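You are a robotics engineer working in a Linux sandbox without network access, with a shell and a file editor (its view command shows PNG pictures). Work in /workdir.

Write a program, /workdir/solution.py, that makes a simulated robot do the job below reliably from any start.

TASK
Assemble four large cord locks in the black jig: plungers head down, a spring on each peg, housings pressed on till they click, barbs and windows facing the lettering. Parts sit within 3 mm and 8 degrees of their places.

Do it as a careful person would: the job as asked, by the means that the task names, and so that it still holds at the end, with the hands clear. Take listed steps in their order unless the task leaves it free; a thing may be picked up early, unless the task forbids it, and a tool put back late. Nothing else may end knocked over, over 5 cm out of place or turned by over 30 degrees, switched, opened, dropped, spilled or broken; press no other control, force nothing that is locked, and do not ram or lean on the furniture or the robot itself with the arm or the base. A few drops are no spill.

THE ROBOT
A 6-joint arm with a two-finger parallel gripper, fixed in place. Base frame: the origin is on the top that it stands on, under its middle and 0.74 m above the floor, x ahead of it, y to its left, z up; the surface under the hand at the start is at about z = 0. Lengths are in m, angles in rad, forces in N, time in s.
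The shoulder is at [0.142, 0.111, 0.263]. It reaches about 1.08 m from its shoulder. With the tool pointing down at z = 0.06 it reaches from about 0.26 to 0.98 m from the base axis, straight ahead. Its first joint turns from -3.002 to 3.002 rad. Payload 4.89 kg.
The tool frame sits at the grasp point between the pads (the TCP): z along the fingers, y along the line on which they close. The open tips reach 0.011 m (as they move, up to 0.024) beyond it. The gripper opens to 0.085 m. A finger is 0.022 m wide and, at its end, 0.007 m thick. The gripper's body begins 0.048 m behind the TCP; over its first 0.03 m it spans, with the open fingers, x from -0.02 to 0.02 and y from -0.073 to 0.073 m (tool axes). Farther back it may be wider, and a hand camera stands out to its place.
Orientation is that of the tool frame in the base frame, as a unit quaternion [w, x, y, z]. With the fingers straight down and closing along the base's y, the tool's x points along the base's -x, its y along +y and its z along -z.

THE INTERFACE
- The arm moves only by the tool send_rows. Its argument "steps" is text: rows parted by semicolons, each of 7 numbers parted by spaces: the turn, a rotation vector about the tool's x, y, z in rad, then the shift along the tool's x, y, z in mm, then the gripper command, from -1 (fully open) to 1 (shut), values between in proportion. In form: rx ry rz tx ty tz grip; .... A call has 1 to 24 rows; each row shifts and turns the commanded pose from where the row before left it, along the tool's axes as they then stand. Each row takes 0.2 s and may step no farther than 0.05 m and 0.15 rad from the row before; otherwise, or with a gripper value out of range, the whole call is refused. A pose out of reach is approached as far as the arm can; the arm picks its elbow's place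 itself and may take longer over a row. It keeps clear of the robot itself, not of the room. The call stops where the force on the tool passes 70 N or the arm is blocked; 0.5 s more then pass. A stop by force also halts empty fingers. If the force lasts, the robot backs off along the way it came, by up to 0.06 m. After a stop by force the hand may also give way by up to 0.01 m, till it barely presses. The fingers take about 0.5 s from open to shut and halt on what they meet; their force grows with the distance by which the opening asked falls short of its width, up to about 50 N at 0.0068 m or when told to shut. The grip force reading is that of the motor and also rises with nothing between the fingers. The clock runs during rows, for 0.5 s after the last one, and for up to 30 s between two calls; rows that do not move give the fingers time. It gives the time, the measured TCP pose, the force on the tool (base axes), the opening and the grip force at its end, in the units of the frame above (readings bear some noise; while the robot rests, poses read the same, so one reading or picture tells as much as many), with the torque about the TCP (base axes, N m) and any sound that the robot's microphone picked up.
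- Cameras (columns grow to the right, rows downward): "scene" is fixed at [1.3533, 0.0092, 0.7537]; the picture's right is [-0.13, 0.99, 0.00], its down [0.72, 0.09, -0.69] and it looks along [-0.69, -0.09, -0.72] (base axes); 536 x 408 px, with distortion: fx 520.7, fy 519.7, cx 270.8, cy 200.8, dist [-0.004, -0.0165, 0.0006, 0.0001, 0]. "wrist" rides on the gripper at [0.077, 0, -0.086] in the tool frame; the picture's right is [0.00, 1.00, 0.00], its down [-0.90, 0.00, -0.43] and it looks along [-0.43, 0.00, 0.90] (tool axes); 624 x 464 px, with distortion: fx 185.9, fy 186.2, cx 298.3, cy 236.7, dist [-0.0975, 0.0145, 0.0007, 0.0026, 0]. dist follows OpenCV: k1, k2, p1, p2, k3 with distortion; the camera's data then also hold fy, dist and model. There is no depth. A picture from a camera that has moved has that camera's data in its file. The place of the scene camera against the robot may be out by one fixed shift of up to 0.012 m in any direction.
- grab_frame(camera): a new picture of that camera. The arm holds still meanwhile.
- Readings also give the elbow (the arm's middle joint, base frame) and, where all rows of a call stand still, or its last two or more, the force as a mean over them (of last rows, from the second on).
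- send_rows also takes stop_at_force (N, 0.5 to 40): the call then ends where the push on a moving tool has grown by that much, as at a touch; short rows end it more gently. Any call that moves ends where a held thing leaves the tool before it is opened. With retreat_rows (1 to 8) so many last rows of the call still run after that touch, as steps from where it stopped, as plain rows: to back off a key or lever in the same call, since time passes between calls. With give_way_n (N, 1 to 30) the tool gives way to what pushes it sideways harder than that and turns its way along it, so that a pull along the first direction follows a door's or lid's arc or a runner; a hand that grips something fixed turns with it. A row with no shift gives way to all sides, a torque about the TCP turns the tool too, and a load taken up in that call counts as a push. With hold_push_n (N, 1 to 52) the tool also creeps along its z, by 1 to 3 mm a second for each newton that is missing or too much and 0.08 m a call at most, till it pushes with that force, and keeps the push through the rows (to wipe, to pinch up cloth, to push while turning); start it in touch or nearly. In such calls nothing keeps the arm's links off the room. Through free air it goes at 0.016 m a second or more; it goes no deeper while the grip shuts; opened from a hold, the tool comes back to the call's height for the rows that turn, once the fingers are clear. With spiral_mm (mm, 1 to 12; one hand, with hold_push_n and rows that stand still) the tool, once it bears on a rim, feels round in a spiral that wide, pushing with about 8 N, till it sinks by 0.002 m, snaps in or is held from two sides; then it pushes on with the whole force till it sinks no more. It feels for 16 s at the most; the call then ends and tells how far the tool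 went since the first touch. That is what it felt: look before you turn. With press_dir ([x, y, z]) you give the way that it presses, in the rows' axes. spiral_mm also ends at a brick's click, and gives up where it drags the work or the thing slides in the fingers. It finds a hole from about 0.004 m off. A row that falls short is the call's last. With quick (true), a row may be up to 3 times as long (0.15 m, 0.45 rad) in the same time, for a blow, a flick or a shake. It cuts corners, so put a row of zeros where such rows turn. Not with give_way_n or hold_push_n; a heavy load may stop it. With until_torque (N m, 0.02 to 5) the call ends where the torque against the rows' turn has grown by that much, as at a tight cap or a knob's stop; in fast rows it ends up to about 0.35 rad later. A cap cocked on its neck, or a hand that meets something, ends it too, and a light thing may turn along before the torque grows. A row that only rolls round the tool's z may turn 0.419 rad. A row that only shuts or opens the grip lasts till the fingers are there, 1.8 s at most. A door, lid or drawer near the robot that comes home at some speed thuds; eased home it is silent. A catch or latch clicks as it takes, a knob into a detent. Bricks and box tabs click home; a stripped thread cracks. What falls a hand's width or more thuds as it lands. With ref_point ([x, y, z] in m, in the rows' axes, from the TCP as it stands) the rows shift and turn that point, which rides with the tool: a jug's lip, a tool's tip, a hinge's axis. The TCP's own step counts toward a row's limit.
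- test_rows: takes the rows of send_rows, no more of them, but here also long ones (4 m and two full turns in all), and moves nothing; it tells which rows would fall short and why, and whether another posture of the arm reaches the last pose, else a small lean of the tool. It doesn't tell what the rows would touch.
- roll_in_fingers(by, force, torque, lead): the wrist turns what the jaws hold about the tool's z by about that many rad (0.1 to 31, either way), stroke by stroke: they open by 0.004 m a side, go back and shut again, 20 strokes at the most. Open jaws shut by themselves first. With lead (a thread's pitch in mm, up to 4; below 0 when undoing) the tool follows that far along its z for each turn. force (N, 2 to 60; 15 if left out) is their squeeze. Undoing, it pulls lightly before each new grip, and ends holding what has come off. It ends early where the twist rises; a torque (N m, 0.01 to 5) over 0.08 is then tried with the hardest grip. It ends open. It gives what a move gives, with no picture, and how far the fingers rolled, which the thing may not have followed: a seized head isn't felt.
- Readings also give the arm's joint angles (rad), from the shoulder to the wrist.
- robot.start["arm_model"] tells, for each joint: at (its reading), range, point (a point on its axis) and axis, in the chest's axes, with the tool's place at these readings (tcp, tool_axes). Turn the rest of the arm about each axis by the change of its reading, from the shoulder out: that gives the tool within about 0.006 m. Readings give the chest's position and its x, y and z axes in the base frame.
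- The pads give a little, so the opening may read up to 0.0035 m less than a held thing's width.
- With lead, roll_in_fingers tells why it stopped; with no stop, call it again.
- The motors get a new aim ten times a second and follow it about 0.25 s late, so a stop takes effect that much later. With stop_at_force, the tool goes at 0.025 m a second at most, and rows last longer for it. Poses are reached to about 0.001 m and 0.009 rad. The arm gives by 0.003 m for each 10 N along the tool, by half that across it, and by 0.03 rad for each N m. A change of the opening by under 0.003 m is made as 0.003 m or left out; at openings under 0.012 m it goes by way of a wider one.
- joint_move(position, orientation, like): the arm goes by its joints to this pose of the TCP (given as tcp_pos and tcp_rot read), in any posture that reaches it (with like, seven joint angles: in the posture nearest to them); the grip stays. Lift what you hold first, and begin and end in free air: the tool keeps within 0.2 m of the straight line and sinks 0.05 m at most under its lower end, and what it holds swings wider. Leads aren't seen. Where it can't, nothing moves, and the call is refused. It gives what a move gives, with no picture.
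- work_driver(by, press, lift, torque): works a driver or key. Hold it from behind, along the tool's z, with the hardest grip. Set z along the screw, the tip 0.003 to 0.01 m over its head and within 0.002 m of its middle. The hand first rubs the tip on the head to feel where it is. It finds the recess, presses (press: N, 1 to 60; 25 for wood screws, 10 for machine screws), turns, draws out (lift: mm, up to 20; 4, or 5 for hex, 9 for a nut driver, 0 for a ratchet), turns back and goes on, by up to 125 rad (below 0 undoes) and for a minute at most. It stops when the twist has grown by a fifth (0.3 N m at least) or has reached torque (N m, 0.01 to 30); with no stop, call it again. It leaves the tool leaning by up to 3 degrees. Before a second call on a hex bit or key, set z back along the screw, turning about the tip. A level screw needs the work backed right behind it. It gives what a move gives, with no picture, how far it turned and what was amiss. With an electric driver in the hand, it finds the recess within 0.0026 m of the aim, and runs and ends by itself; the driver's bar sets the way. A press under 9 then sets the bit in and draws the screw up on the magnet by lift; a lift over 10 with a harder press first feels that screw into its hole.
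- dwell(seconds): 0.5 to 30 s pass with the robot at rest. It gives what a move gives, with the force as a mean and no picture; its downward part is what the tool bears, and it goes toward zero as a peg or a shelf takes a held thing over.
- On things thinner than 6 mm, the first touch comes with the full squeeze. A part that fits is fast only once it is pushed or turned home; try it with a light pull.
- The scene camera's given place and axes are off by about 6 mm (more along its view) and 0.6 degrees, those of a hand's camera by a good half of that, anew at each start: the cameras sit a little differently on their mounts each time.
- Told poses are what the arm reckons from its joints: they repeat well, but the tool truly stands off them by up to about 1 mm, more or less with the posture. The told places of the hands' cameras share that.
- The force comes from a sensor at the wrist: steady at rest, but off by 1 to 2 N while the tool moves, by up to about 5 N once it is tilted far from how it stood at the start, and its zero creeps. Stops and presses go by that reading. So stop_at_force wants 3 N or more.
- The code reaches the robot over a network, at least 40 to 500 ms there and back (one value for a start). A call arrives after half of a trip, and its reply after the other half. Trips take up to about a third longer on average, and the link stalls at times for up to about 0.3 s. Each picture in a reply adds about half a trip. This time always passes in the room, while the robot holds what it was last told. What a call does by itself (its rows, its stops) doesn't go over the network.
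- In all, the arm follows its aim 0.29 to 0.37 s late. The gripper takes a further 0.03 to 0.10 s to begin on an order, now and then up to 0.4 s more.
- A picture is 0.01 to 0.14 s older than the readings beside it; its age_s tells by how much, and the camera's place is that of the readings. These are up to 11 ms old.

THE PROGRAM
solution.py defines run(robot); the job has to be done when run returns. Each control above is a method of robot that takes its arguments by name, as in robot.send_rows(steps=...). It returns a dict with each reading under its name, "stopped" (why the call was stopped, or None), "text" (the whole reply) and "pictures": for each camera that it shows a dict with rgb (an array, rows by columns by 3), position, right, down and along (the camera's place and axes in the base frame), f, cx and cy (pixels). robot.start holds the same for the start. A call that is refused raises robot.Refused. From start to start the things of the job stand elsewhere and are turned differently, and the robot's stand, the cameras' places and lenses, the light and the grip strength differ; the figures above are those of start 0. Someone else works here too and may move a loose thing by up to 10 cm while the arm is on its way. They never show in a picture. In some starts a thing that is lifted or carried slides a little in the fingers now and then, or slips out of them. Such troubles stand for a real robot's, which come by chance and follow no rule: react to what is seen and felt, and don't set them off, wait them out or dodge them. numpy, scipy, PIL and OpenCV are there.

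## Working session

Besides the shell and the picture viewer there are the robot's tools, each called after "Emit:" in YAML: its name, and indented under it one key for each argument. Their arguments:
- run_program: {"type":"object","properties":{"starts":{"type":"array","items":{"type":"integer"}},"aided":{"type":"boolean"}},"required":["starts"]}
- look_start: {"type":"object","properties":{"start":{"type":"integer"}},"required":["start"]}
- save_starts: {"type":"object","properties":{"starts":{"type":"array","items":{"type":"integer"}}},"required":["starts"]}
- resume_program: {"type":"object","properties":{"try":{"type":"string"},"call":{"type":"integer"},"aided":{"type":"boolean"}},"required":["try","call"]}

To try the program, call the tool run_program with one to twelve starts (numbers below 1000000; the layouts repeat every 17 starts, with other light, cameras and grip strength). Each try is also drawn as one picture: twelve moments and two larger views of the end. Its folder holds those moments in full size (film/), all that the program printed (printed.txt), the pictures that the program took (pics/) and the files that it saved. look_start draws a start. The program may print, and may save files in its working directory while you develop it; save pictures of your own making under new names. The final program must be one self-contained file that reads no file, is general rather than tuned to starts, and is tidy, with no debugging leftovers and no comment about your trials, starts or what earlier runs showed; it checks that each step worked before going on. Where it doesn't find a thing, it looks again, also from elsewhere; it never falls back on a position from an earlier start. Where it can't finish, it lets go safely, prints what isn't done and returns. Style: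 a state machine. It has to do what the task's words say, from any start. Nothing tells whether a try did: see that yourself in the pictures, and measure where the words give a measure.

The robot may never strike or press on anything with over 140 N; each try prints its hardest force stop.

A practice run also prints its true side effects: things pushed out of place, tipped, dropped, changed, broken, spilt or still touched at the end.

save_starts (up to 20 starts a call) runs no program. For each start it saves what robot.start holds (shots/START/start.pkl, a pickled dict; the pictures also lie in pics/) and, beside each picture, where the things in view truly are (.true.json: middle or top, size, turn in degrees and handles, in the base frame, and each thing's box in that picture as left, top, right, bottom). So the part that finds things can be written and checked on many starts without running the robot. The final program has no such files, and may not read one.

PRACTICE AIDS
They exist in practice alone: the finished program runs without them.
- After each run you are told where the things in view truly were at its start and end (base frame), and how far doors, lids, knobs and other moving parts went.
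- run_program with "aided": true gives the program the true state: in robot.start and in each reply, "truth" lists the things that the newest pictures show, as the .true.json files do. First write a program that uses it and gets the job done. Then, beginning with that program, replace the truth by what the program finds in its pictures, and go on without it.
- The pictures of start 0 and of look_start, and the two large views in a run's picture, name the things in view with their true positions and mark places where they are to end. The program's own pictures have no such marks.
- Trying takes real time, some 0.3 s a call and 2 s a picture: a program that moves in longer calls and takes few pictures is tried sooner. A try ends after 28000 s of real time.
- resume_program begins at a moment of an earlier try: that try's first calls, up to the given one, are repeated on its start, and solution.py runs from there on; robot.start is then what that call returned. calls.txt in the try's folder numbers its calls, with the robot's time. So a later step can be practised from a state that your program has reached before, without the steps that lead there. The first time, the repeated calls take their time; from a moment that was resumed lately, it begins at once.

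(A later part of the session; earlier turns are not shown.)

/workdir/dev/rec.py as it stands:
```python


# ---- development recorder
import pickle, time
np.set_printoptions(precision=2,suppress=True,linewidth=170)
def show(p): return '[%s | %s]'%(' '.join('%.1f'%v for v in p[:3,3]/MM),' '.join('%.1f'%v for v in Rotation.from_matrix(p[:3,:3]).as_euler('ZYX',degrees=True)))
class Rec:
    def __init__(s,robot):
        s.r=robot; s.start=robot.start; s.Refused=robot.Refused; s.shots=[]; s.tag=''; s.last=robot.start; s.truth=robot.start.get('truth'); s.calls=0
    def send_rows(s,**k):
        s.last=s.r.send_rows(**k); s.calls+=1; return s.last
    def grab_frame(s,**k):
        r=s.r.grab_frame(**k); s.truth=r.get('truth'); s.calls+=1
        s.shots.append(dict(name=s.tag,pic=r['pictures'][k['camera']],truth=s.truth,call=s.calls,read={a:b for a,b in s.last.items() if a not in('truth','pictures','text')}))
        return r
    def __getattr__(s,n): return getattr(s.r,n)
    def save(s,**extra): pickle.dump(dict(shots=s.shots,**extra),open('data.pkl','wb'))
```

View /workdir/runs/020_start0/film.png

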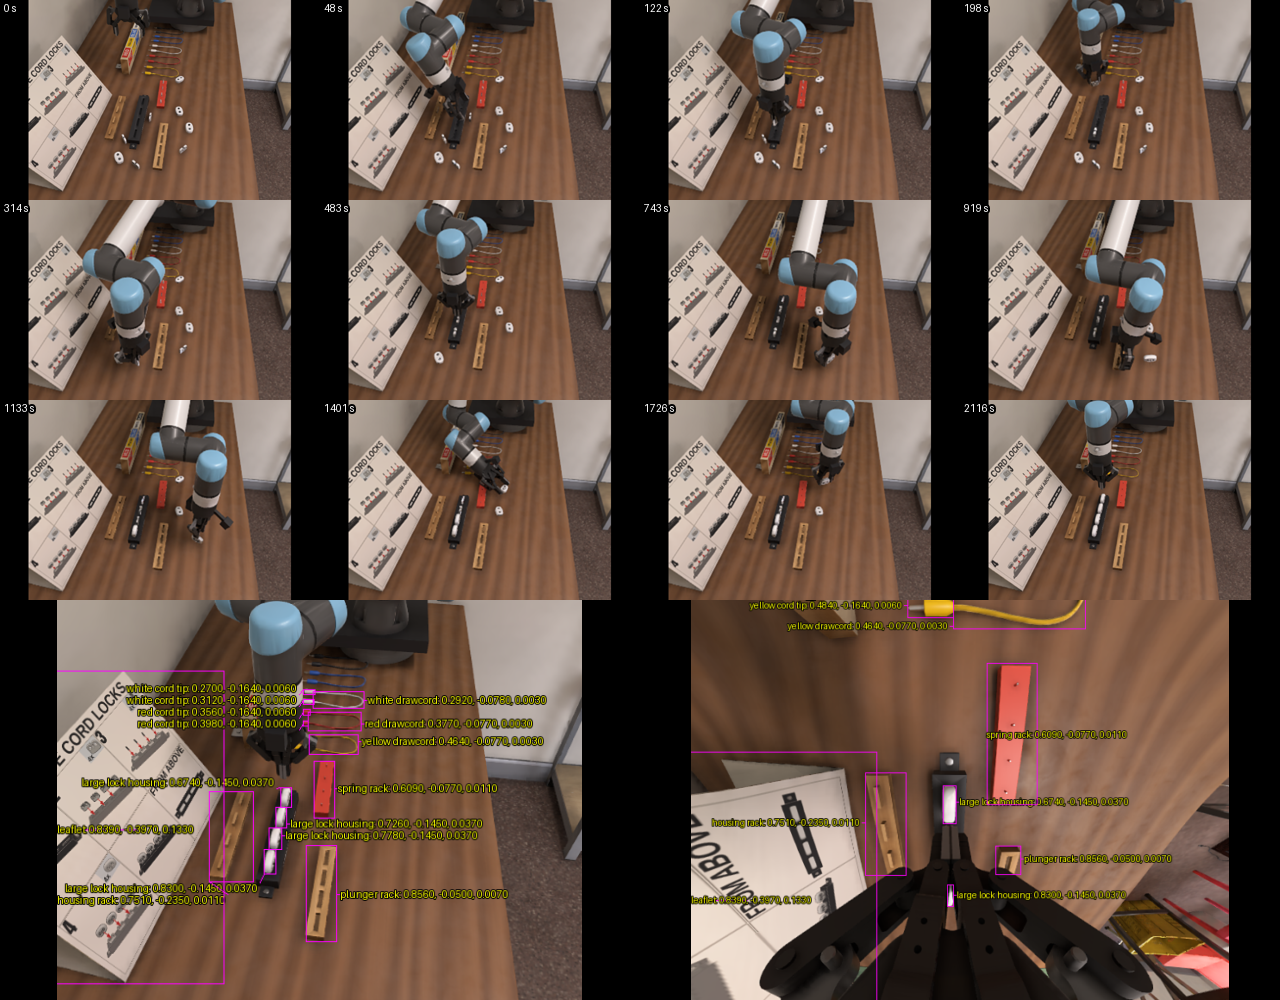

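```bash
cd /workdir; wc -l src/*.py dev/*.py; cat mk.sh; nproc
```

```text
   121 src/a_geometry.py
   193 src/b_arm.py
   203 src/c_view.py
   297 src/d_shapes.py
   119 src/e_fit.py
   229 src/f_scene.py
   200 src/g_plan.py
   168 src/h_look.py
   133 src/i_hands.py
   179 src/j_job.py
    58 dev/ba.py
    66 dev/base.py
    32 dev/c1.py
    15 dev/c2.py
    15 dev/e1.py
     9 dev/e10.py
    19 dev/e11.py
    20 dev/e12.py
    18 dev/e2.py
    27 dev/e3.py
    28 dev/e4.py
    24 dev/e5.py
    26 dev/e6.py
    14 dev/e7.py
    51 dev/e8.py
    25 dev/e9.py
    89 dev/lib.py
    47 dev/log.py
    17 dev/mont.py
    17 dev/rec.py
    19 dev/t_insp.py
    18 dev/t_map.py
    14 dev/t_marks.py
    28 dev/t_scene.py
  1906 dev/v1_dev.py
    32 dev/vz.py
    40 dev/xh.py
  4516 total
#!/bin/bash
cd /workdir; if [ "$1" = final ]; then cat src/*.py > solution.py; else cat src/*.py dev/rec.py dev/log.py $1 > solution.py; fi; python -c "import solution" && wc -l solution.py
2
```

```bash
cd /workdir; cat src/a_*.py src/b_*.py
```

```text
"""Assembles four cord locks in the jig: plungers, then springs, then housings.

Lengths are in metres; a pose is a 4 x 4 matrix in the robot's base frame.
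"""
from dataclasses import dataclass
from enum import Enum, auto
from functools import cached_property, lru_cache
from itertools import product
from typing import Callable

import cv2
import numpy as np
from scipy import ndimage
from scipy.spatial import cKDTree
from scipy.spatial.transform import Rotation

MM = 0.001
DEG = np.pi / 180
EX, EY, EZ = np.eye(3)


# ---------------------------------------------------------------- geometry

def unit(v):
    v = np.asarray(v, float)
    return v / np.maximum(np.sqrt(np.einsum("...i,...i", v, v)), 1e-12)[..., None]


def wrap(angle):
    return (angle + np.pi) % (2 * np.pi) - np.pi


def shift(x=0.0, y=0.0, z=0.0):
    pose = np.eye(4)
    pose[:3, 3] = x, y, z
    return pose


def turn(rotvec):
    pose = np.eye(4)
    pose[:3, :3] = cv2.Rodrigues(np.asarray(rotvec, float))[0]
    return pose


def frame(axes, origin):
    pose = np.eye(4)
    pose[:3, :3], pose[:3, 3] = axes, origin
    return pose


def inverse(pose):
    return frame(pose[:3, :3].T, -pose[:3, 3] @ pose[:3, :3])


def carry(pose, points):
    return np.asarray(points, float) @ pose[:3, :3].T + pose[:3, 3]


def rotvec_of(matrix):
    return Rotation.from_matrix(matrix[:3, :3]).as_rotvec()


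def nudge(pose, step):
    """The pose turned about its own origin by step[3:] and shifted by step[:3]."""
    return frame(turn(step[3:])[:3, :3] @ pose[:3, :3], pose[:3, 3] + step[:3])


def raised(pose, height):
    return shift(0, 0, height) @ pose


def gap(start, end):
    """The step that nudges one pose onto another."""
    return np.r_[end[:3, 3] - start[:3, 3], rotvec_of(end[:3, :3] @ start[:3, :3].T)]


def heading(pose):
    return np.arctan2(pose[1, 0], pose[0, 0])


def slant(direction):
    """The angle from the vertical."""
    return np.arccos(np.clip(direction[2], -1, 1))


def on_table(x, y, yaw, z=0.0):
    return shift(x, y, z) @ turn(EZ * yaw)


def tool_pose(position, yaw, tilt=0.0):
    """Fingers down, the camera looking towards yaw; a tilt swings the fingers that way too."""
    return shift(*position) @ turn(EZ * yaw) @ turn(EY * (np.pi - tilt))


class Box:
    def __init__(self, pose, low, high):
        low, high = np.asarray(low, float), np.asarray(high, float)
        self.pose = pose @ shift(*(low + high) / 2)
        self.half = np.abs(high - low) / 2

    def local(self, points):
        return (points - self.pose[:3, 3]) @ self.pose[:3, :3]

    def corners(self):
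        return carry(self.pose, (np.indices((2, 2, 2)).reshape(3, -1).T * 2 - 1) * self.half)

    def distance(self, points):
        x, y, z = (np.abs(along) - half for along, half in zip(np.moveaxis(self.local(points), -1, 0), self.half))
        outside = np.sqrt(np.maximum(x, 0) ** 2 + np.maximum(y, 0) ** 2 + np.maximum(z, 0) ** 2)
        return outside + np.minimum(np.maximum(np.maximum(x, y), z), 0)

    def hides(self, eye, points):
        """Which of the points lie behind or in the box, seen from the eye."""
        enter, leave = 0.0, 1.0
        for start, end, half in zip(self.local(eye), np.moveaxis(self.local(points), -1, 0), self.half):
            way = end - start + 1e-12
            a, b = (-half - start) / way, (half - start) / way
            enter, leave = np.maximum(enter, np.minimum(a, b)), np.minimum(leave, np.maximum(a, b))
        return enter < leave


# ---------------------------------------------------------------- the arm

FULL_OPENING = 0.085
CAMERA_IN_TOOL = shift(0.077, 0.0, -0.086) @ turn(-EY * 0.4449) @ turn(EZ * np.pi / 2)


def tip_reach(opening):
    """How far the fingertips stand beyond the TCP: they swing forward as they close."""
    return np.interp(opening, [0.0, 0.02, 0.045, 0.06, 0.075, 0.085], [0.0243, 0.024, 0.0218, 0.019, 0.015, 0.0113])


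def hand_boxes(tool, opening, margin=0.0):
    """The pads, the links behind them and the palm."""
    inner, tip = opening / 2, tip_reach(opening)
    spans = [((0.020, -0.040, -0.150), (0.040, -0.047))]
    for side in (1, -1):
        spans += [((0.011, side * inner, tip - 0.0375), (side * (inner + 0.007), tip)),
                  ((0.0135, side * (inner + 0.003), tip - 0.050), (side * (inner + 0.015), tip - 0.014)),
                  ((0.020, side * (inner / 2 + 0.005), -0.095), (side * (inner * 0.55 + 0.050), tip - 0.040))]
    boxes = [Box(tool, (-x, y0, z0), (x, y1, z1)) for (x, y0, z0), (y1, z1) in spans]
    for box in boxes:
        box.half += margin
    return boxes


@lru_cache
def hand_bulk(opening):
    """All that can touch something, the wrist and the camera included, as boxes in the tool frame and their corners."""
    boxes = hand_boxes(np.eye(4), opening) + [Box(np.eye(4), (-0.0375, -0.045, -0.16), (0.0375, 0.045, -0.078)),
                                              Box(np.eye(4), (0.02, -0.03, -0.125), (0.10, 0.03, -0.075))]
    return boxes, np.concatenate([box.corners() for box in boxes])


def underside(tool, opening):
    """The height of the hand's lowest point."""
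    return tool[2, 3] + (hand_bulk(opening)[1] @ tool[2, :3]).min()


class Linkage:
    """Where the arm's links stand for a tool pose, in its elbow-up posture."""
    UPPER_ARM, FOREARM, SIDE_STEP, WRIST_LINK, WRIST_ACROSS, HAND = 0.425, 0.392, 0.134, 0.1, 0.127, 0.242
    ROLL_LIMIT = 3.0

    def __init__(self, start):
        self.shoulder = np.add(start["chest position"], start["arm_model"]["point"][0])

    def _wrist(self, pose):
        centre = pose[:3, 3] - self.HAND * pose[:3, 2]
        out = centre - self.shoulder
        pan = np.arctan2(out[1], out[0]) - np.arcsin(min(1.0, self.SIDE_STEP / np.hypot(*out[:2])))
        side = np.array([-np.sin(pan), np.cos(pan), 0.0])
        return centre, side, unit(np.cross(pose[:3, 2], side))

    def roll(self, pose):
        """The last joint's angle."""
        link = self._wrist(pose)[2]
        return np.arctan2(link @ pose[:3, 1], -link @ pose[:3, 0])

    def _joints(self, pose):
        centre, side, link = self._wrist(pose)
        knuckle = centre - self.WRIST_LINK * link
        wrist = knuckle - self.WRIST_ACROSS * side
        return centre, knuckle, wrist, side

    def spare_reach(self, pose):
        span = np.linalg.norm(self._joints(pose)[2] - self.shoulder)
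        return min(self.UPPER_ARM + self.FOREARM - span, span - 0.25, np.hypot(*pose[:2, 3]) - 0.3)

    def reaches(self, pose):
        return self.spare_reach(pose) > 6 * MM and abs(self.roll(pose)) < self.ROLL_LIMIT

    def spheres(self, pose):
        """Centres and radii of spheres that cover the wrist and the forearm."""
        centre, knuckle, wrist, side = self._joints(pose)
        out = wrist - self.shoulder
        span = np.linalg.norm(out)
        along = (self.UPPER_ARM ** 2 - self.FOREARM ** 2 + span ** 2) / (2 * span)
        rise = np.sqrt(max(self.UPPER_ARM ** 2 - along ** 2, 0.0))
        elbow = self.shoulder + along * out / span + rise * unit(np.cross(out, side))
        axis, link = pose[:3, 2], unit(centre - knuckle)
        centres = [centre + 0.08 * axis, centre + 0.04 * axis, centre, centre - 0.03 * axis,
                   centre - 0.05 * link, knuckle, knuckle - 0.03 * link, knuckle - 0.06 * side,
                   wrist, wrist - 0.02 * side]
        centres += [wrist + share * (elbow - wrist) for share in (0.12, 0.24, 0.36, 0.5)]
        return np.array(centres), np.full(len(centres), 0.05)

    def path(self, start, end):
        """Poses along a straight line; the hand rolls the way that its last joint allows."""
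        swing = np.cross(start[:3, 2], end[:3, 2])
        swing = unit(swing) * np.arctan2(np.linalg.norm(swing), start[:3, 2] @ end[:3, 2])
        travel = end[:3, 3] - start[:3, 3]
        first, last = self.roll(start), self.roll(end)
        pan = np.arccos(np.clip(self._wrist(start)[1] @ self._wrist(end)[1], -1, 1))
        turning = np.linalg.norm(swing) + abs(last - first) + pan
        count = int(max(np.linalg.norm(travel) / 0.04, turning / 0.13)) + 1
        poses = []
        for share in np.arange(1, count + 1) / count:
            pose = nudge(start, share * np.r_[travel, swing])
            poses.append(pose @ turn(EZ * (first + share * (last - first) - self.roll(pose))))
        return poses


class Arm:
    """Moves the tool by rows, and keeps track of the pose that they command."""

    def __init__(self, robot):
        self.robot = robot
        self.linkage = Linkage(robot.start)
        self.reading = robot.start
        self.aim = self.pose
        self.opening = FULL_OPENING
        self.snaps = 0

    @property
    def pose(self):
        w, x, y, z = self.reading["tcp_rot"]
        return frame(Rotation.from_quat([x, y, z, w]).as_matrix(), self.reading["tcp_pos"])

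    @property
    def width(self):
        return self.reading["gripper_width"]

    @property
    def force(self):
        return np.array(self.reading["contact_force"])

    def _send(self, poses, **options):
        grip = float(np.clip(1 - 2 * self.opening / FULL_OPENING, -1, 1))
        rows = []
        for before, after in zip([self.aim] + poses, poses):
            step = inverse(before) @ after
            rows.append(" ".join(f"{v:.5f}" for v in (*rotvec_of(step), *step[:3, 3] / MM, grip)))
        self.reading = self.robot.send_rows(steps="; ".join(rows), **options)
        self.snaps += "snap" in str(self.reading.get("heard"))

    def follow(self, poses, **options):
        """Runs through the poses. False if something stopped the arm on the way."""
        for first in range(0, len(poses), 24):
            batch = poses[first:first + 24]
            self._send(batch, **options)
            if self.reading["stopped"] or "out of reach" in self.reading["text"]:
                self.aim = self.pose
                return False
            miss = gap(batch[-1], self.pose)
            size = max(np.linalg.norm(miss[:3]) / MM, np.linalg.norm(miss[3:]) / 0.012)
            self.aim = nudge(batch[-1], np.interp(size, (0.6, 1.6), (0.3, 1.0)) * miss)
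        return True

    def move(self, *goals, rest=1):
        poses, start = [], self.aim
        for goal in goals:
            poses += self.linkage.path(start, goal)
            start = goal
        return self.follow(poses + [start] * rest)

    def settle(self, goal):
        """Comes down on a pose, again if need be, till the tool stands close to it."""
        for _ in range(5):
            if not self.move(raised(goal, 4 * MM), goal, rest=2):
                return False
            if np.linalg.norm(gap(self.pose, goal)[:2]) < 0.35 * MM:
                break
        return True

    def feel(self, goal, force, stride=1 * MM):
        """Creeps straight to the goal, or up to the first touch. Gives the distance that was left."""
        start, step = self.aim, gap(self.aim, goal)
        length = np.linalg.norm(step[:3])
        count = int(length / stride) + 1
        if self.follow([nudge(start, step * (k + 1) / count) for k in range(count)], stop_at_force=force):
            return 0.0
        left = gap(self.pose, goal)[:3] @ unit(step[:3])
        self.aim = nudge(goal, -step * left / length)
        return max(left, 1e-6)

    def push(self, force):
        self._send([self.aim] * 12, hold_push_n=force)
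        self.aim = self.pose

    def back_off(self, direction, distance):
        """Draws the hand straight back; the first stretch takes up what it was pressed in by."""
        start = self.aim
        for stretch in (min(distance, 0.02), distance):
            self.move(nudge(start, np.r_[direction * stretch, 0, 0, 0]))

    def set_opening(self, opening):
        self.opening = opening
        self.follow([self.aim])

    def picture(self, camera="wrist"):
        return self.robot.grab_frame(camera=camera)["pictures"][camera]
```

```bash
cd /workdir; cat src/c_*.py src/d_*.py
```

```text
# ---------------------------------------------------------------- pictures

class Mount:
    """How the hand camera truly sits against its told place, in its own axes."""

    def __init__(self):
        self.offset = np.eye(4)

    def correct(self, step):
        self.offset = self.offset @ frame(turn(step[3:])[:3, :3], step[:3])


class View:
    """One picture with its camera, and the hand if that stands in the picture."""

    def __init__(self, picture, mount=None, opening=None):
        u, _, vt = np.linalg.svd(np.stack([picture["right"], picture["down"], picture["along"]], 1))
        self.told = frame(u @ vt, picture["position"])
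        self.mount = mount or Mount()
        self.focal = np.array([picture["f"], picture.get("fy", picture["f"])])
        self.centre = np.array([picture["cx"], picture["cy"]])
        self.dist = np.asarray(picture.get("dist", np.zeros(5)), float)
        self.rgb = np.asarray(picture["rgb"], np.float32)
        self.table = table_colour(self.rgb[:len(self.rgb) * 2 // 3:3, ::3])
        self.tool = self.told @ inverse(CAMERA_IN_TOOL)
        self.hand = [] if opening is None else hand_boxes(self.tool, opening, margin=1 * MM)
        self._channels = {}

    def channel(self, name):
        """A mix of the colours that is high on one kind of thing and low on the table, in light or shade."""
        if name not in self._channels:
            red, green, blue = np.moveaxis(self.rgb / self.table.astype(np.float32), -1, 0)
            ratio = self.table[2] / self.table[0]
            self._channels[name] = {
                "white": lambda: (blue - red) * ratio / (1 - ratio),
                "black": lambda: 1 + (ratio * blue - red) / (1 - ratio),
                "red": lambda: red - green,
                "wood": lambda: 2 * (green - blue),
                "light": lambda: self.rgb.mean(-1) / self.table[0],
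                "foreign": lambda: np.hypot((blue - red) / 0.3, (green - 0.6 * red - 0.4 * blue) / 0.06) / (red + 0.1),
            }[name]().astype(np.float32)
        return self._channels[name]

    def hidden(self, points, boxes=()):
        covered = np.zeros(points.shape[:-1], bool)
        for box in (*self.hand, *boxes):
            covered |= box.hides(self.eye, points)
        return covered

    def silhouette(self, boxes):
        """1 in the pixels that the boxes take."""
        rows, columns = self.rgb.shape[:2]
        ends = self.eye + self.rays(np.indices((columns // 3, rows // 3)).T * 3 + 1.0)
        covered = np.any([np.zeros(len(ends), bool)] + [box.hides(self.eye, ends) for box in boxes], 0)
        return cv2.resize(covered.reshape(rows // 3, -1).astype(np.float32), (columns, rows))

    @cached_property
    def unobstructed(self):
        return np.pad(1 - self.silhouette(self.hand)[3:-3, 3:-3], 3)

    def mark_specks(self, grey_boxes):
        """Makes the channel "speck": white parts, which have to be whiter in front of grey things."""
        grey = cv2.dilate(self.silhouette(grey_boxes), np.ones((3, 3), np.uint8))
        self._channels["speck"] = ramp(without_sheen(self.channel("white")) - 0.45 * grey, 0.05, 0.4)

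    def look_up(self, channel, points, boxes=()):
        """A channel's values where these points appear; nan for those out of sight or seen at too flat an angle."""
        uv = self.project(points)
        seen = (sample(self.unobstructed, uv) > 0.9) & (unit(points - self.eye)[..., 2] < -0.5)
        flat = points.reshape(-1, 3)
        low, high = np.array([(column.min(), column.max()) for column in flat.T]).T
        for box in boxes:
            if box.distance((low + high) / 2) < np.linalg.norm(high - low) / 2 + 0.05:
                seen[seen] = ~box.hides(self.eye, points[seen])
        return np.where(seen, sample(self.channel(channel), uv), np.nan)

    @property
    def pose(self):
        return self.told @ self.mount.offset

    @property
    def eye(self):
        return self.pose[:3, 3]

    def project(self, points):
        """Pixel coordinates of points; those behind the camera land far outside the picture."""
        pose = self.pose
        q = (points - pose[:3, 3]) @ pose[:3, :3]
        depth = np.maximum(q[..., 2], 1e-4)
        x, y = q[..., 0] / depth, q[..., 1] / depth
        r = x * x + y * y
        k1, k2, p1, p2, k3 = self.dist
        gain = 1 + r * (k1 + r * (k2 + r * k3))
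        uv = np.stack([x * gain + 2 * p1 * x * y + p2 * (r + 2 * x * x),
                       y * gain + p1 * (r + 2 * y * y) + 2 * p2 * x * y], -1) * self.focal + self.centre
        corner = np.hypot(*self.rgb.shape[:2]) / 2 / self.focal[0]
        uv[r > 2.0 * corner ** 2] = -1000.0
        return uv

    def rays(self, pixels):
        matrix = np.array([[self.focal[0], 0, self.centre[0]], [0, self.focal[1], self.centre[1]], [0, 0, 1]])
        flat = cv2.undistortPointsIter(np.asarray(pixels, float).reshape(-1, 1, 2), matrix, self.dist,
                                       None, None, (cv2.TERM_CRITERIA_COUNT, 40, 0))[:, 0]
        return unit(np.c_[flat, np.ones(len(flat))] @ self.pose[:3, :3].T)

    def framed(self, uv, margin=3):
        rows, columns = self.rgb.shape[:2]
        return ((uv[..., 0] >= margin) & (uv[..., 0] < columns - margin)
                & (uv[..., 1] >= margin) & (uv[..., 1] < rows - margin))


def sample(image, uv):
    """Bilinear values of an image at pixel coordinates of any shape."""
    flat = uv.reshape(-1, 2).astype(np.float32)
    count = len(flat)
    flat = np.pad(flat, ((0, -count % 1024 + 1024 * (count == 0)), (0, 0))).reshape(-1, 1024, 2)
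    values = cv2.remap(image, flat, None, cv2.INTER_LINEAR, borderMode=cv2.BORDER_REPLICATE)
    return values.reshape(-1, *image.shape[2:])[:count].reshape(uv.shape[:-1] + image.shape[2:])


class Plan:
    """A regular grid of points on a level plane."""

    def __init__(self, pose, low, high, pitch):
        self.pose, self.low, self.pitch = pose, np.asarray(low, float), pitch
        x, y = np.meshgrid(np.arange(low[0], high[0], pitch), np.arange(low[1], high[1], pitch))
        self.shape = x.shape
        self.points = carry(pose, np.stack([x, y, 0 * x], -1))

    def at(self, height):
        return self.points + EZ * height

    def cells(self, points):
        """Column and row of points."""
        return (carry(inverse(self.pose), points)[..., :2] - self.low) / self.pitch

    def disc(self, radius):
        return cv2.getStructuringElement(cv2.MORPH_ELLIPSE, (2 * round(radius / self.pitch) + 1,) * 2)

    def grown(self, mask, margin):
        return cv2.dilate(mask.astype(np.uint8), self.disc(margin)) > 0

    def footprint(self, points, margin):
        """The cells under the convex hull of the points, and within a margin of it."""
        mask = np.zeros(self.shape, np.uint8)
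        cv2.fillConvexPoly(mask, cv2.convexHull(np.rint(self.cells(points)).astype(np.int32)), 1)
        return self.grown(mask, margin)

    def bar_mean(self, image, yaw, length, width, along=0.0, across=0.0):
        """For each cell, the mean of the image over a rectangle laid there."""
        reach = int(np.hypot(length / 2 + abs(along), width / 2 + abs(across)) / self.pitch) + 2
        x, y = np.meshgrid(*[np.arange(-reach, reach + 1) * self.pitch] * 2)
        angle = yaw - heading(self.pose)
        a = x * np.cos(angle) + y * np.sin(angle) - along
        b = y * np.cos(angle) - x * np.sin(angle) - across
        kernel = (np.clip((length / 2 - np.abs(a)) / self.pitch + 0.5, 0, 1)
                  * np.clip((width / 2 - np.abs(b)) / self.pitch + 0.5, 0, 1))
        return cv2.filter2D(image.astype(np.float32), -1, (kernel / kernel.sum()).astype(np.float32),
                            borderType=cv2.BORDER_CONSTANT)


def ramp(value, low, high):
    return np.clip((value - low) / (high - low), 0, 1)


def without_sheen(white):
    """Takes the broad gleam of the table's varnish out of the white channel."""
    small = np.clip(white[::4, ::4] * 100 + 100, 70, 130).astype(np.uint8)
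    sheen = cv2.resize(cv2.medianBlur(small, 25).astype(np.float32), white.shape[::-1])
    return white - (sheen - 100) / 100


def table_colour(colours):
    """The median of those colours that could be the wooden top."""
    colours = colours.reshape(-1, 3)
    red, green, blue = colours.T
    wooden = (red > 1.15 * green) & (red < 1.9 * green) & (green > 1.1 * blue) & (red > 30)
    return np.median(colours[wooden] if wooden.sum() > 50 else colours, axis=0)


def jig_candidates(view):
    """Poses of black bars of the jig's size that have bare table around them, the likeliest first."""
    plan = Plan(np.eye(4), (-0.2, -1.0), (1.2, 1.0), 4 * MM)
    uv = view.project(plan.at(0.012))
    seen = view.framed(uv)
    colours = sample(cv2.GaussianBlur(view.rgb, (0, 0), 0.7), uv)
    table = table_colour(colours[seen])
    red, _, blue = np.moveaxis(colours / table, -1, 0)
    black = ramp(red, 0.7, 0.45) * ramp(blue / (red + 0.02), 1.0, 1.25) * seen
    wood = ramp(blue / (red + 0.02), 1.35, 1.15) * ramp(red, 0.3, 0.5) * seen
    yaws = np.arange(0, 180, 4) * DEG
    scores = []
    for yaw in yaws:
        sides = [plan.bar_mean(wood, yaw, 0.2, 0.014, across=side) for side in (-0.042, 0.042)]
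        ends = [plan.bar_mean(wood, yaw, 0.02, 0.05, along=end) for end in (-0.14, 0.14)]
        scores.append(plan.bar_mean(black, yaw, 0.21, 0.032) * np.sqrt(np.maximum(sides[0] * sides[1], 0))
                      * (0.5 + 0.25 * (ends[0] + ends[1])))
    best, which = np.max(scores, 0), np.argmax(scores, 0)
    peaks = np.argwhere((best == ndimage.maximum_filter(best, 31)) & (best > 0.15))
    peaks = sorted(map(tuple, peaks), key=lambda cell: -best[cell])[:3]
    return [(best[cell], on_table(*plan.points[cell][:2], yaws[which[cell]])) for cell in peaks]


# ---------------------------------------------------------------- shapes of the things

def lattice(low, high, pitch):
    """Points that fill a box evenly, its faces included."""
    axes = [np.linspace(a, b, int(np.ceil((b - a) / pitch - 1e-6)) + 1) for a, b in zip(low, high)]
    return np.stack(np.meshgrid(*axes, indexing="ij"), -1)


def thinned(points, count):
    return points[np.random.default_rng(0).permutation(len(points))[:count]]


@dataclass
class Grip:
    """Two opposite places for the pads, in the part's own axes, and how deep and near to a pad's edge they may lie."""
    axis: np.ndarray
    width: float
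    point: np.ndarray
    depths: np.ndarray
    margin: float
    cost: float = 0.0


def grip(axis, width, point, depths, margin, cost=0.0):
    return Grip(axis, width * MM, np.array(point) * MM, np.array(depths) * MM, margin * MM, cost)


@dataclass
class Mark:
    """A feature that tells a part's sides apart: it makes the bright points lighter than the dark ones."""
    bright: np.ndarray
    dark: np.ndarray
    shows_from: Callable
    threshold: float
    scale: float


class Shape:
    """A solid known by points on its sharp edges, each with the normals of the two faces that meet there."""
    channel = "white"
    contrast = 0.12

    def __init__(self):
        self.rim = np.zeros((0, 3, 3))

    def add_edge(self, start, end, first, second, spacing):
        count = max(1, round(np.linalg.norm(end - start) / spacing))
        points = start + (np.arange(count) + 0.5)[:, None] / count * (end - start)
        normals = np.broadcast_to([first, second], (count, 2, 3))
        self.rim = np.concatenate([self.rim, np.concatenate([points[:, None], normals], 1)])

    def add_prism(self, corners, low, high, axis, spacing, caps=(True, True)):
        """The edges of a polygon drawn out along an axis; seen against the axis, the solid lies to its left."""
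        ahead = np.roll(corners, -1, 0)
        normals = unit(np.cross(ahead - corners, axis))
        for a, b, normal, before in zip(corners, ahead, normals, np.roll(normals, 1, 0)):
            for wanted, level, sign in zip(caps, (low, high), (-1, 1)):
                if wanted:
                    self.add_edge(a + level * axis, b + level * axis, normal, sign * axis, spacing)
            self.add_edge(a + low * axis, a + high * axis, normal, before, spacing)

    def solid(self, points):
        return np.zeros(points.shape[:-1], bool)

    def outline(self, eye):
        """The edge points where the surface turns away from the eye, and the outward direction across the view."""
        points, first, second = self.rim.transpose(1, 0, 2)
        sight = unit(points - eye)
        a, b = (first * sight).sum(1), (second * sight).sum(1)
        turning = a * b < 0
        points, sight = points[turning], sight[turning]
        outward = unit(np.abs(b[turning, None]) * first[turning] + np.abs(a[turning, None]) * second[turning])
        steps = np.arange(1.0, 30.0, 1.5)[:, None, None] * MM
        visible = ~self.solid(points + 0.4 * MM * outward - steps * sight).any(0)
        return points[visible], outward[visible]


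class Part(Shape):
    """A part of a lock. Its origin is its middle, x runs along it, z points up as it is assembled."""
    marks = ()

    def sample_volume(self):
        """Points on its surface (skin), well inside it (core) and just outside it (shell)."""
        grid = lattice(-self.half - 5 * MM, self.half + 5 * MM, 0.5 * MM)
        inside = self.solid(grid)
        depth, height = ndimage.distance_transform_edt(inside) / 2, ndimage.distance_transform_edt(~inside) / 2
        self.skin = thinned(grid[inside & (depth < 0.6)], 900)
        self.core = thinned(grid[depth >= 1.4], 48)
        self.shell = thinned(grid[(height > 2) & (height < 4)], 64)

    def upright(self):
        return [shift(0, 0, self.half[2])]

    def flat(self):
        return [shift(0, 0, self.half[1]) @ turn(EX * side * np.pi / 2) for side in (1, -1)]

    def resting_height(self, axes):
        return -(self.skin @ axes[2]).min()

    def covers(self, eye, points):
        """Which lines of sight through these points meet the part."""
        reach = np.linalg.norm(self.half)
        sight = unit(points - eye)
        nearest = points - (points * sight).sum(-1, keepdims=True) * sight
        return self.solid(nearest + np.arange(-reach, reach, 1.5 * MM)[:, None, None] * sight).any(0)


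class Plunger(Part):
    """The head is on -z, the barb on -y."""
    name = "plunger"
    half = np.array([15.8, 3.1, 10.75]) * MM
    HALF_PROFILE = [(0, -10.75), (7.5, -10.5), (13.8, -9.75), (15.3, -8.55), (15.8, -5.75), (15.8, 6.25), (14.6, 9.05),
                    (11.8, 10.75), (4.0, 10.75), (2.9, 9.45), (2.9, 2.55), (1.45, 2.55), (0.75, 13.85)]
    grips = [grip(EY, 6.5, (0, 0, 6.75), [3.5], 2.5),
             *(grip(EY, 6.5, (x, 0, 6.75), [3.5], 3, cost=0.4) for x in (-9, 9)),
             *(grip(EX, 31.6, (0, 0, z), [2, 3, 4.5], 1.75, cost=0.6) for z in (2, 4.5))]
    flips = [np.eye(4), turn(EZ * np.pi)]
    looks = [[(0, -42), (0, 0), (0, 42)], [(25, 0), (0, 0)], [(-25, 0), (12, 0)]]
    seat_height, entry, seat_play = 26.75 * MM, 10 * MM, 1.6 * MM
    search = [(0, 0), (0, 0.8), (0, -0.8), (1.2, 0), (-1.2, 0), (0, 1.6), (0, -1.6), (2.4, 0), (-2.4, 0)]

    def __init__(self):
        super().__init__()
        right = np.array(self.HALF_PROFILE)
        profile = np.r_[right, right[:0:-1] * (-1, 1)]
        angles = -np.arange(12) * np.pi / 6
        holes = [(x, 3.75) + 4.05 * np.c_[np.cos(angles), np.sin(angles)] for x in (-9, 9)]
        for loop in (profile, *holes):
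            self.add_prism(np.insert(loop, 1, 0, 1) * MM, -3.0 * MM, 3.0 * MM, -EY, 1.3 * MM)
        x, _, z = self.rim[:, 0].T
        self.rim = self.rim[(np.abs(x) > 2 * MM) | (z < 0)]
        self.face = np.zeros((300, 340), np.uint8)
        cv2.fillPoly(self.face, [np.round((loop + (17, 15)) * 10).astype(np.int32) for loop in (profile, *holes)], 1)
        self.sample_volume()
        barb = lattice((-0.7, -4.1, 0), (0.7, -3.7, 0), 0.35).reshape(-1, 3) * MM
        self.marks = [Mark(barb, np.r_[barb - EX * 2.9 * MM, barb + EX * 2.9 * MM],
                           lambda to_eye: abs(to_eye[1]) < 0.07, threshold=0.15, scale=0.4)]

    def solid(self, points):
        column = np.clip(points[..., 0] / MM * 10 + 170, 0, 339).astype(int)
        row = np.clip(points[..., 2] / MM * 10 + 150, 0, 299).astype(int)
        peg = (np.abs(points[..., 0]) < 2 * MM) & (points[..., 2] > 2.55 * MM)
        return (self.face[row, column] > 0) & (np.abs(points[..., 1]) < np.where(peg, 1.0 * MM, 3.0 * MM))


class Housing(Part):
    """A pebble with its mouth on -z and its window on -y."""
    name = "housing"
    half = np.array([21.5, 7.0, 14.0]) * MM
    SQUARENESS = (2.6, 3.2)
    HOLES, HOLE_RADIUS = (-9 * MM, 9 * MM), 4.4 * MM
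    grips = [grip(EY, 13.7, (0, 0, 0), [6, 4], 4), grip(EX, 43.2, (0, 0, 0), [3, 3.5, 4.5, 6], 2.9),
             grip(EZ, 27.8, (0, 0, 0), [3, 4.5, 6], 2.9, cost=0.3)]
    flips = [np.eye(4), turn(EZ * np.pi), turn(EX * np.pi), turn(EY * np.pi)]
    looks = [[(0, -42), (0, 0), (0, 42)], [(0, 52), (0, -52)]]
    seat_height, entry, seat_play = 38 * MM, 27 * MM, 1.8 * MM
    search = [(0, 0), (2.5, 0), (-2.5, 0), (0, 1.3), (0, -1.3), (5, 0), (-5, 0)]

    def __init__(self):
        super().__init__()
        for angle in np.arange(16) * np.pi / 8:
            radial = np.array([np.cos(angle), 0, np.sin(angle)])
            for x in self.HOLES:
                for side in (1, -1):
                    point = self.on_face(*(EX * x + self.HOLE_RADIUS * radial)[::2], side)
                    self.rim = np.concatenate([self.rim, [[point, side * EY, -radial]]])
        self.sample_volume()
        z = np.linspace(-8.5, 1.5, 11) * MM
        window = Mark(np.r_[self.on_face(-3 * MM, z, -1), self.on_face(3 * MM, z, -1)], self.on_face(0.0, z, -1),
                      lambda to_eye: to_eye[1] < -0.45 and abs(to_eye[0]) < 0.5, threshold=0.25, scale=0.3)
        mouth = Mark(self.on_rim(5.2, -5.2), self.on_rim(1, -1), lambda to_eye: to_eye[2] < -0.88, threshold=0.2, scale=0.4)
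        lips = [Mark(self.on_rim(4.4 * side), self.on_rim(6 * side, 2.3 * side),
                     lambda to_eye, side=side: -0.88 < to_eye[2] < -0.4 and side * to_eye[1] > 0, threshold=0.12, scale=0.2)
                for side in (1, -1)]
        self.marks = [window, mouth, *lips]

    def on_rim(self, *levels):
        """Points along the side with the mouth, so many millimetres off the middle plane."""
        p, q = self.SQUARENESS
        x, y = np.array(list(product([-11, -9, -7, -5, -3, 3, 5, 7, 9, 11], levels))).T * MM
        z = ((1 - np.abs(y / self.half[1]) ** q) ** (p / q) - np.abs(x / self.half[0]) ** p) ** (1 / p)
        return np.c_[x, y, -z * self.half[2]]

    def on_face(self, x, z, side):
        p, q = self.SQUARENESS
        radius = (np.abs(x / self.half[0]) ** p + np.abs(z / self.half[2]) ** p) ** (1 / p)
        return np.stack(np.broadcast_arrays(x, side * self.half[1] * (1 - radius ** q) ** (1 / q), z), -1)

    def solid(self, points):
        p, q = self.SQUARENESS
        x, y, z = np.moveaxis(np.abs(points / self.half).astype(np.float32), -1, 0)
        bored = np.hypot(np.abs(points[..., 0]) - self.HOLES[1], points[..., 2]) < self.HOLE_RADIUS
        return ((x ** p + z ** p) ** (q / p) + y ** q < 1) & ~bored

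    def support(self, directions):
        """The points of the pebble that lie farthest in these directions."""
        p, q = (n / (n - 1) for n in self.SQUARENESS)
        x, y, z = np.moveaxis(np.abs(directions * self.half) + 1e-12, -1, 0)
        flat = (x ** p + z ** p) ** (1 / p)
        whole = (flat ** q + y ** q) ** (1 / q)
        scale = (flat / whole) ** (q - 1)
        point = np.stack([scale * (x / flat) ** (p - 1), (y / whole) ** (q - 1), scale * (z / flat) ** (p - 1)], -1)
        return point * self.half * np.sign(directions)

    def outline(self, eye):
        across = unit(np.cross(eye, np.eye(3)[np.argmin(np.abs(eye))]))
        angles = np.arange(192)[:, None] * np.pi / 96
        outward = np.cos(angles) * across + np.sin(angles) * unit(np.cross(eye, across))
        for _ in range(3):
            points = self.support(outward)
            sight = unit(points - eye)
            outward = unit(outward - (outward * sight).sum(1, keepdims=True) * sight)
        run = np.cumsum(np.linalg.norm(points - np.roll(points, 1, 0), axis=1))
        even = np.unique(np.searchsorted(run, np.linspace(0, run[-1], 72, endpoint=False)))
        rim, face, wall = self.rim.transpose(1, 0, 2)
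        sight = unit(rim - eye)
        a, b = (face * sight).sum(1), (wall * sight).sum(1)
        near = (a < -0.35) & (b > 0.05)
        into_hole = unit(b[near, None] * face[near] - a[near, None] * wall[near])
        return np.r_[points[even], rim[near]], np.r_[outward[even], into_hole]


class Spring(Part):
    name = "spring"
    half = np.array([2.2, 2.2, 9.0]) * MM
    grips = [grip(EY, 4.3, (0, 0, 5), [4, 2, 1.2], 1.1), grip(EY, 4.3, (0, 0, 7), [2, 1.2, 0.6], 0.6, cost=0.3)]
    flips = [np.eye(4), turn(EY * np.pi)]
    seat_height, entry, seat_play = 38.5 * MM, 15 * MM, 3 * MM
    search = [(0, 0), (1.3, 0), (-1.3, 0), (0, 1.2), (0, -1.2), (2.6, 0), (-2.6, 0),
              (1.3, 1.2), (1.3, -1.2), (-1.3, 1.2), (-1.3, -1.2), (3.9, 0), (-3.9, 0)]

    def __init__(self):
        super().__init__()
        angles = np.arange(20) * np.pi / 10
        self.add_prism(np.c_[np.cos(angles), np.sin(angles), 0 * angles] * self.half[0], -self.half[2], self.half[2], EZ, 1 * MM)
        self.sample_volume()

    def solid(self, points):
        return (np.hypot(points[..., 0], points[..., 1]) < self.half[0]) & (np.abs(points[..., 2]) < self.half[2])


class Block(Shape):
    """A long box on the table, origin under its middle, with smaller boxes (low and high corner) on it."""

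    def __init__(self, name, channel, tone, size, extras=()):
        super().__init__()
        self.name, self.channel, self.tone, self.contrast = name, channel, tone, (tone[1] - tone[0]) / 2
        self.size = np.array(size) * MM
        corners = np.array([(1, 1, 0), (-1, 1, 0), (-1, -1, 0), (1, -1, 0)]) * self.size / 2
        self.add_prism(corners, 0.0, self.size[2], EZ, 2.5 * MM, caps=(False, True))
        self.spans = [(corners[2], corners[0] + EZ * self.size[2]), *np.array(extras) * MM]
        grids = [lattice(low, high, 2 * MM) for low, high in self.spans]
        self.skin = np.concatenate([face.reshape(-1, 3) for grid in grids
                                    for face in (grid[:, :, -1], grid[[0, -1]], grid[:, [0, -1]])])


class WoodenRack(Block):
    """Its shaded sides look like the table, so the outline is that of its top."""

    def __init__(self, name, size, extras=()):
        super().__init__(name, "wood", (0.1, 0.35), size, extras)
        self.rim = self.rim[self.rim[:, 2, 2] > 0.5]

    def outline(self, eye):
        points, side, _ = self.rim.transpose(1, 0, 2)
        outward = unit(np.cross(points - eye, np.cross(side, EZ)))
        return points, outward * np.sign((outward * side).sum(1, keepdims=True))


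@dataclass(eq=False)
class Thing:
    shape: Shape
    pose: np.ndarray
    agreement: float = 0.0
    merit: float = 0.0

    @property
    def place(self):
        return self.pose[:3, 3]

    def points(self):
        return carry(self.pose, self.shape.skin)

    def boxes(self):
        return [Box(self.pose, low, high) for low, high in self.shape.spans]


SLOTS = np.array([-78, -26, 26, 78]) * MM
PINS = np.array([-57, -19, 19, 57]) * MM

PLUNGER, SPRING, HOUSING = Plunger(), Spring(), Housing()
JIG = Block("jig", "black", (0.6, 0.9), (211.6, 38.4, 22), [((-128, -12, 0), (128, 12, 5))])
SPRING_RACK = Block("spring rack", "red", (0.2, 0.6), (150, 30, 14))
PLUNGER_RACK = WoodenRack("plunger rack", (184, 30, 14))
HOUSING_RACK = WoodenRack("housing rack", (210, 30, 10), [((x - 15, -3, 10), (x + 15, 3, 21)) for x in SLOTS / MM])
```

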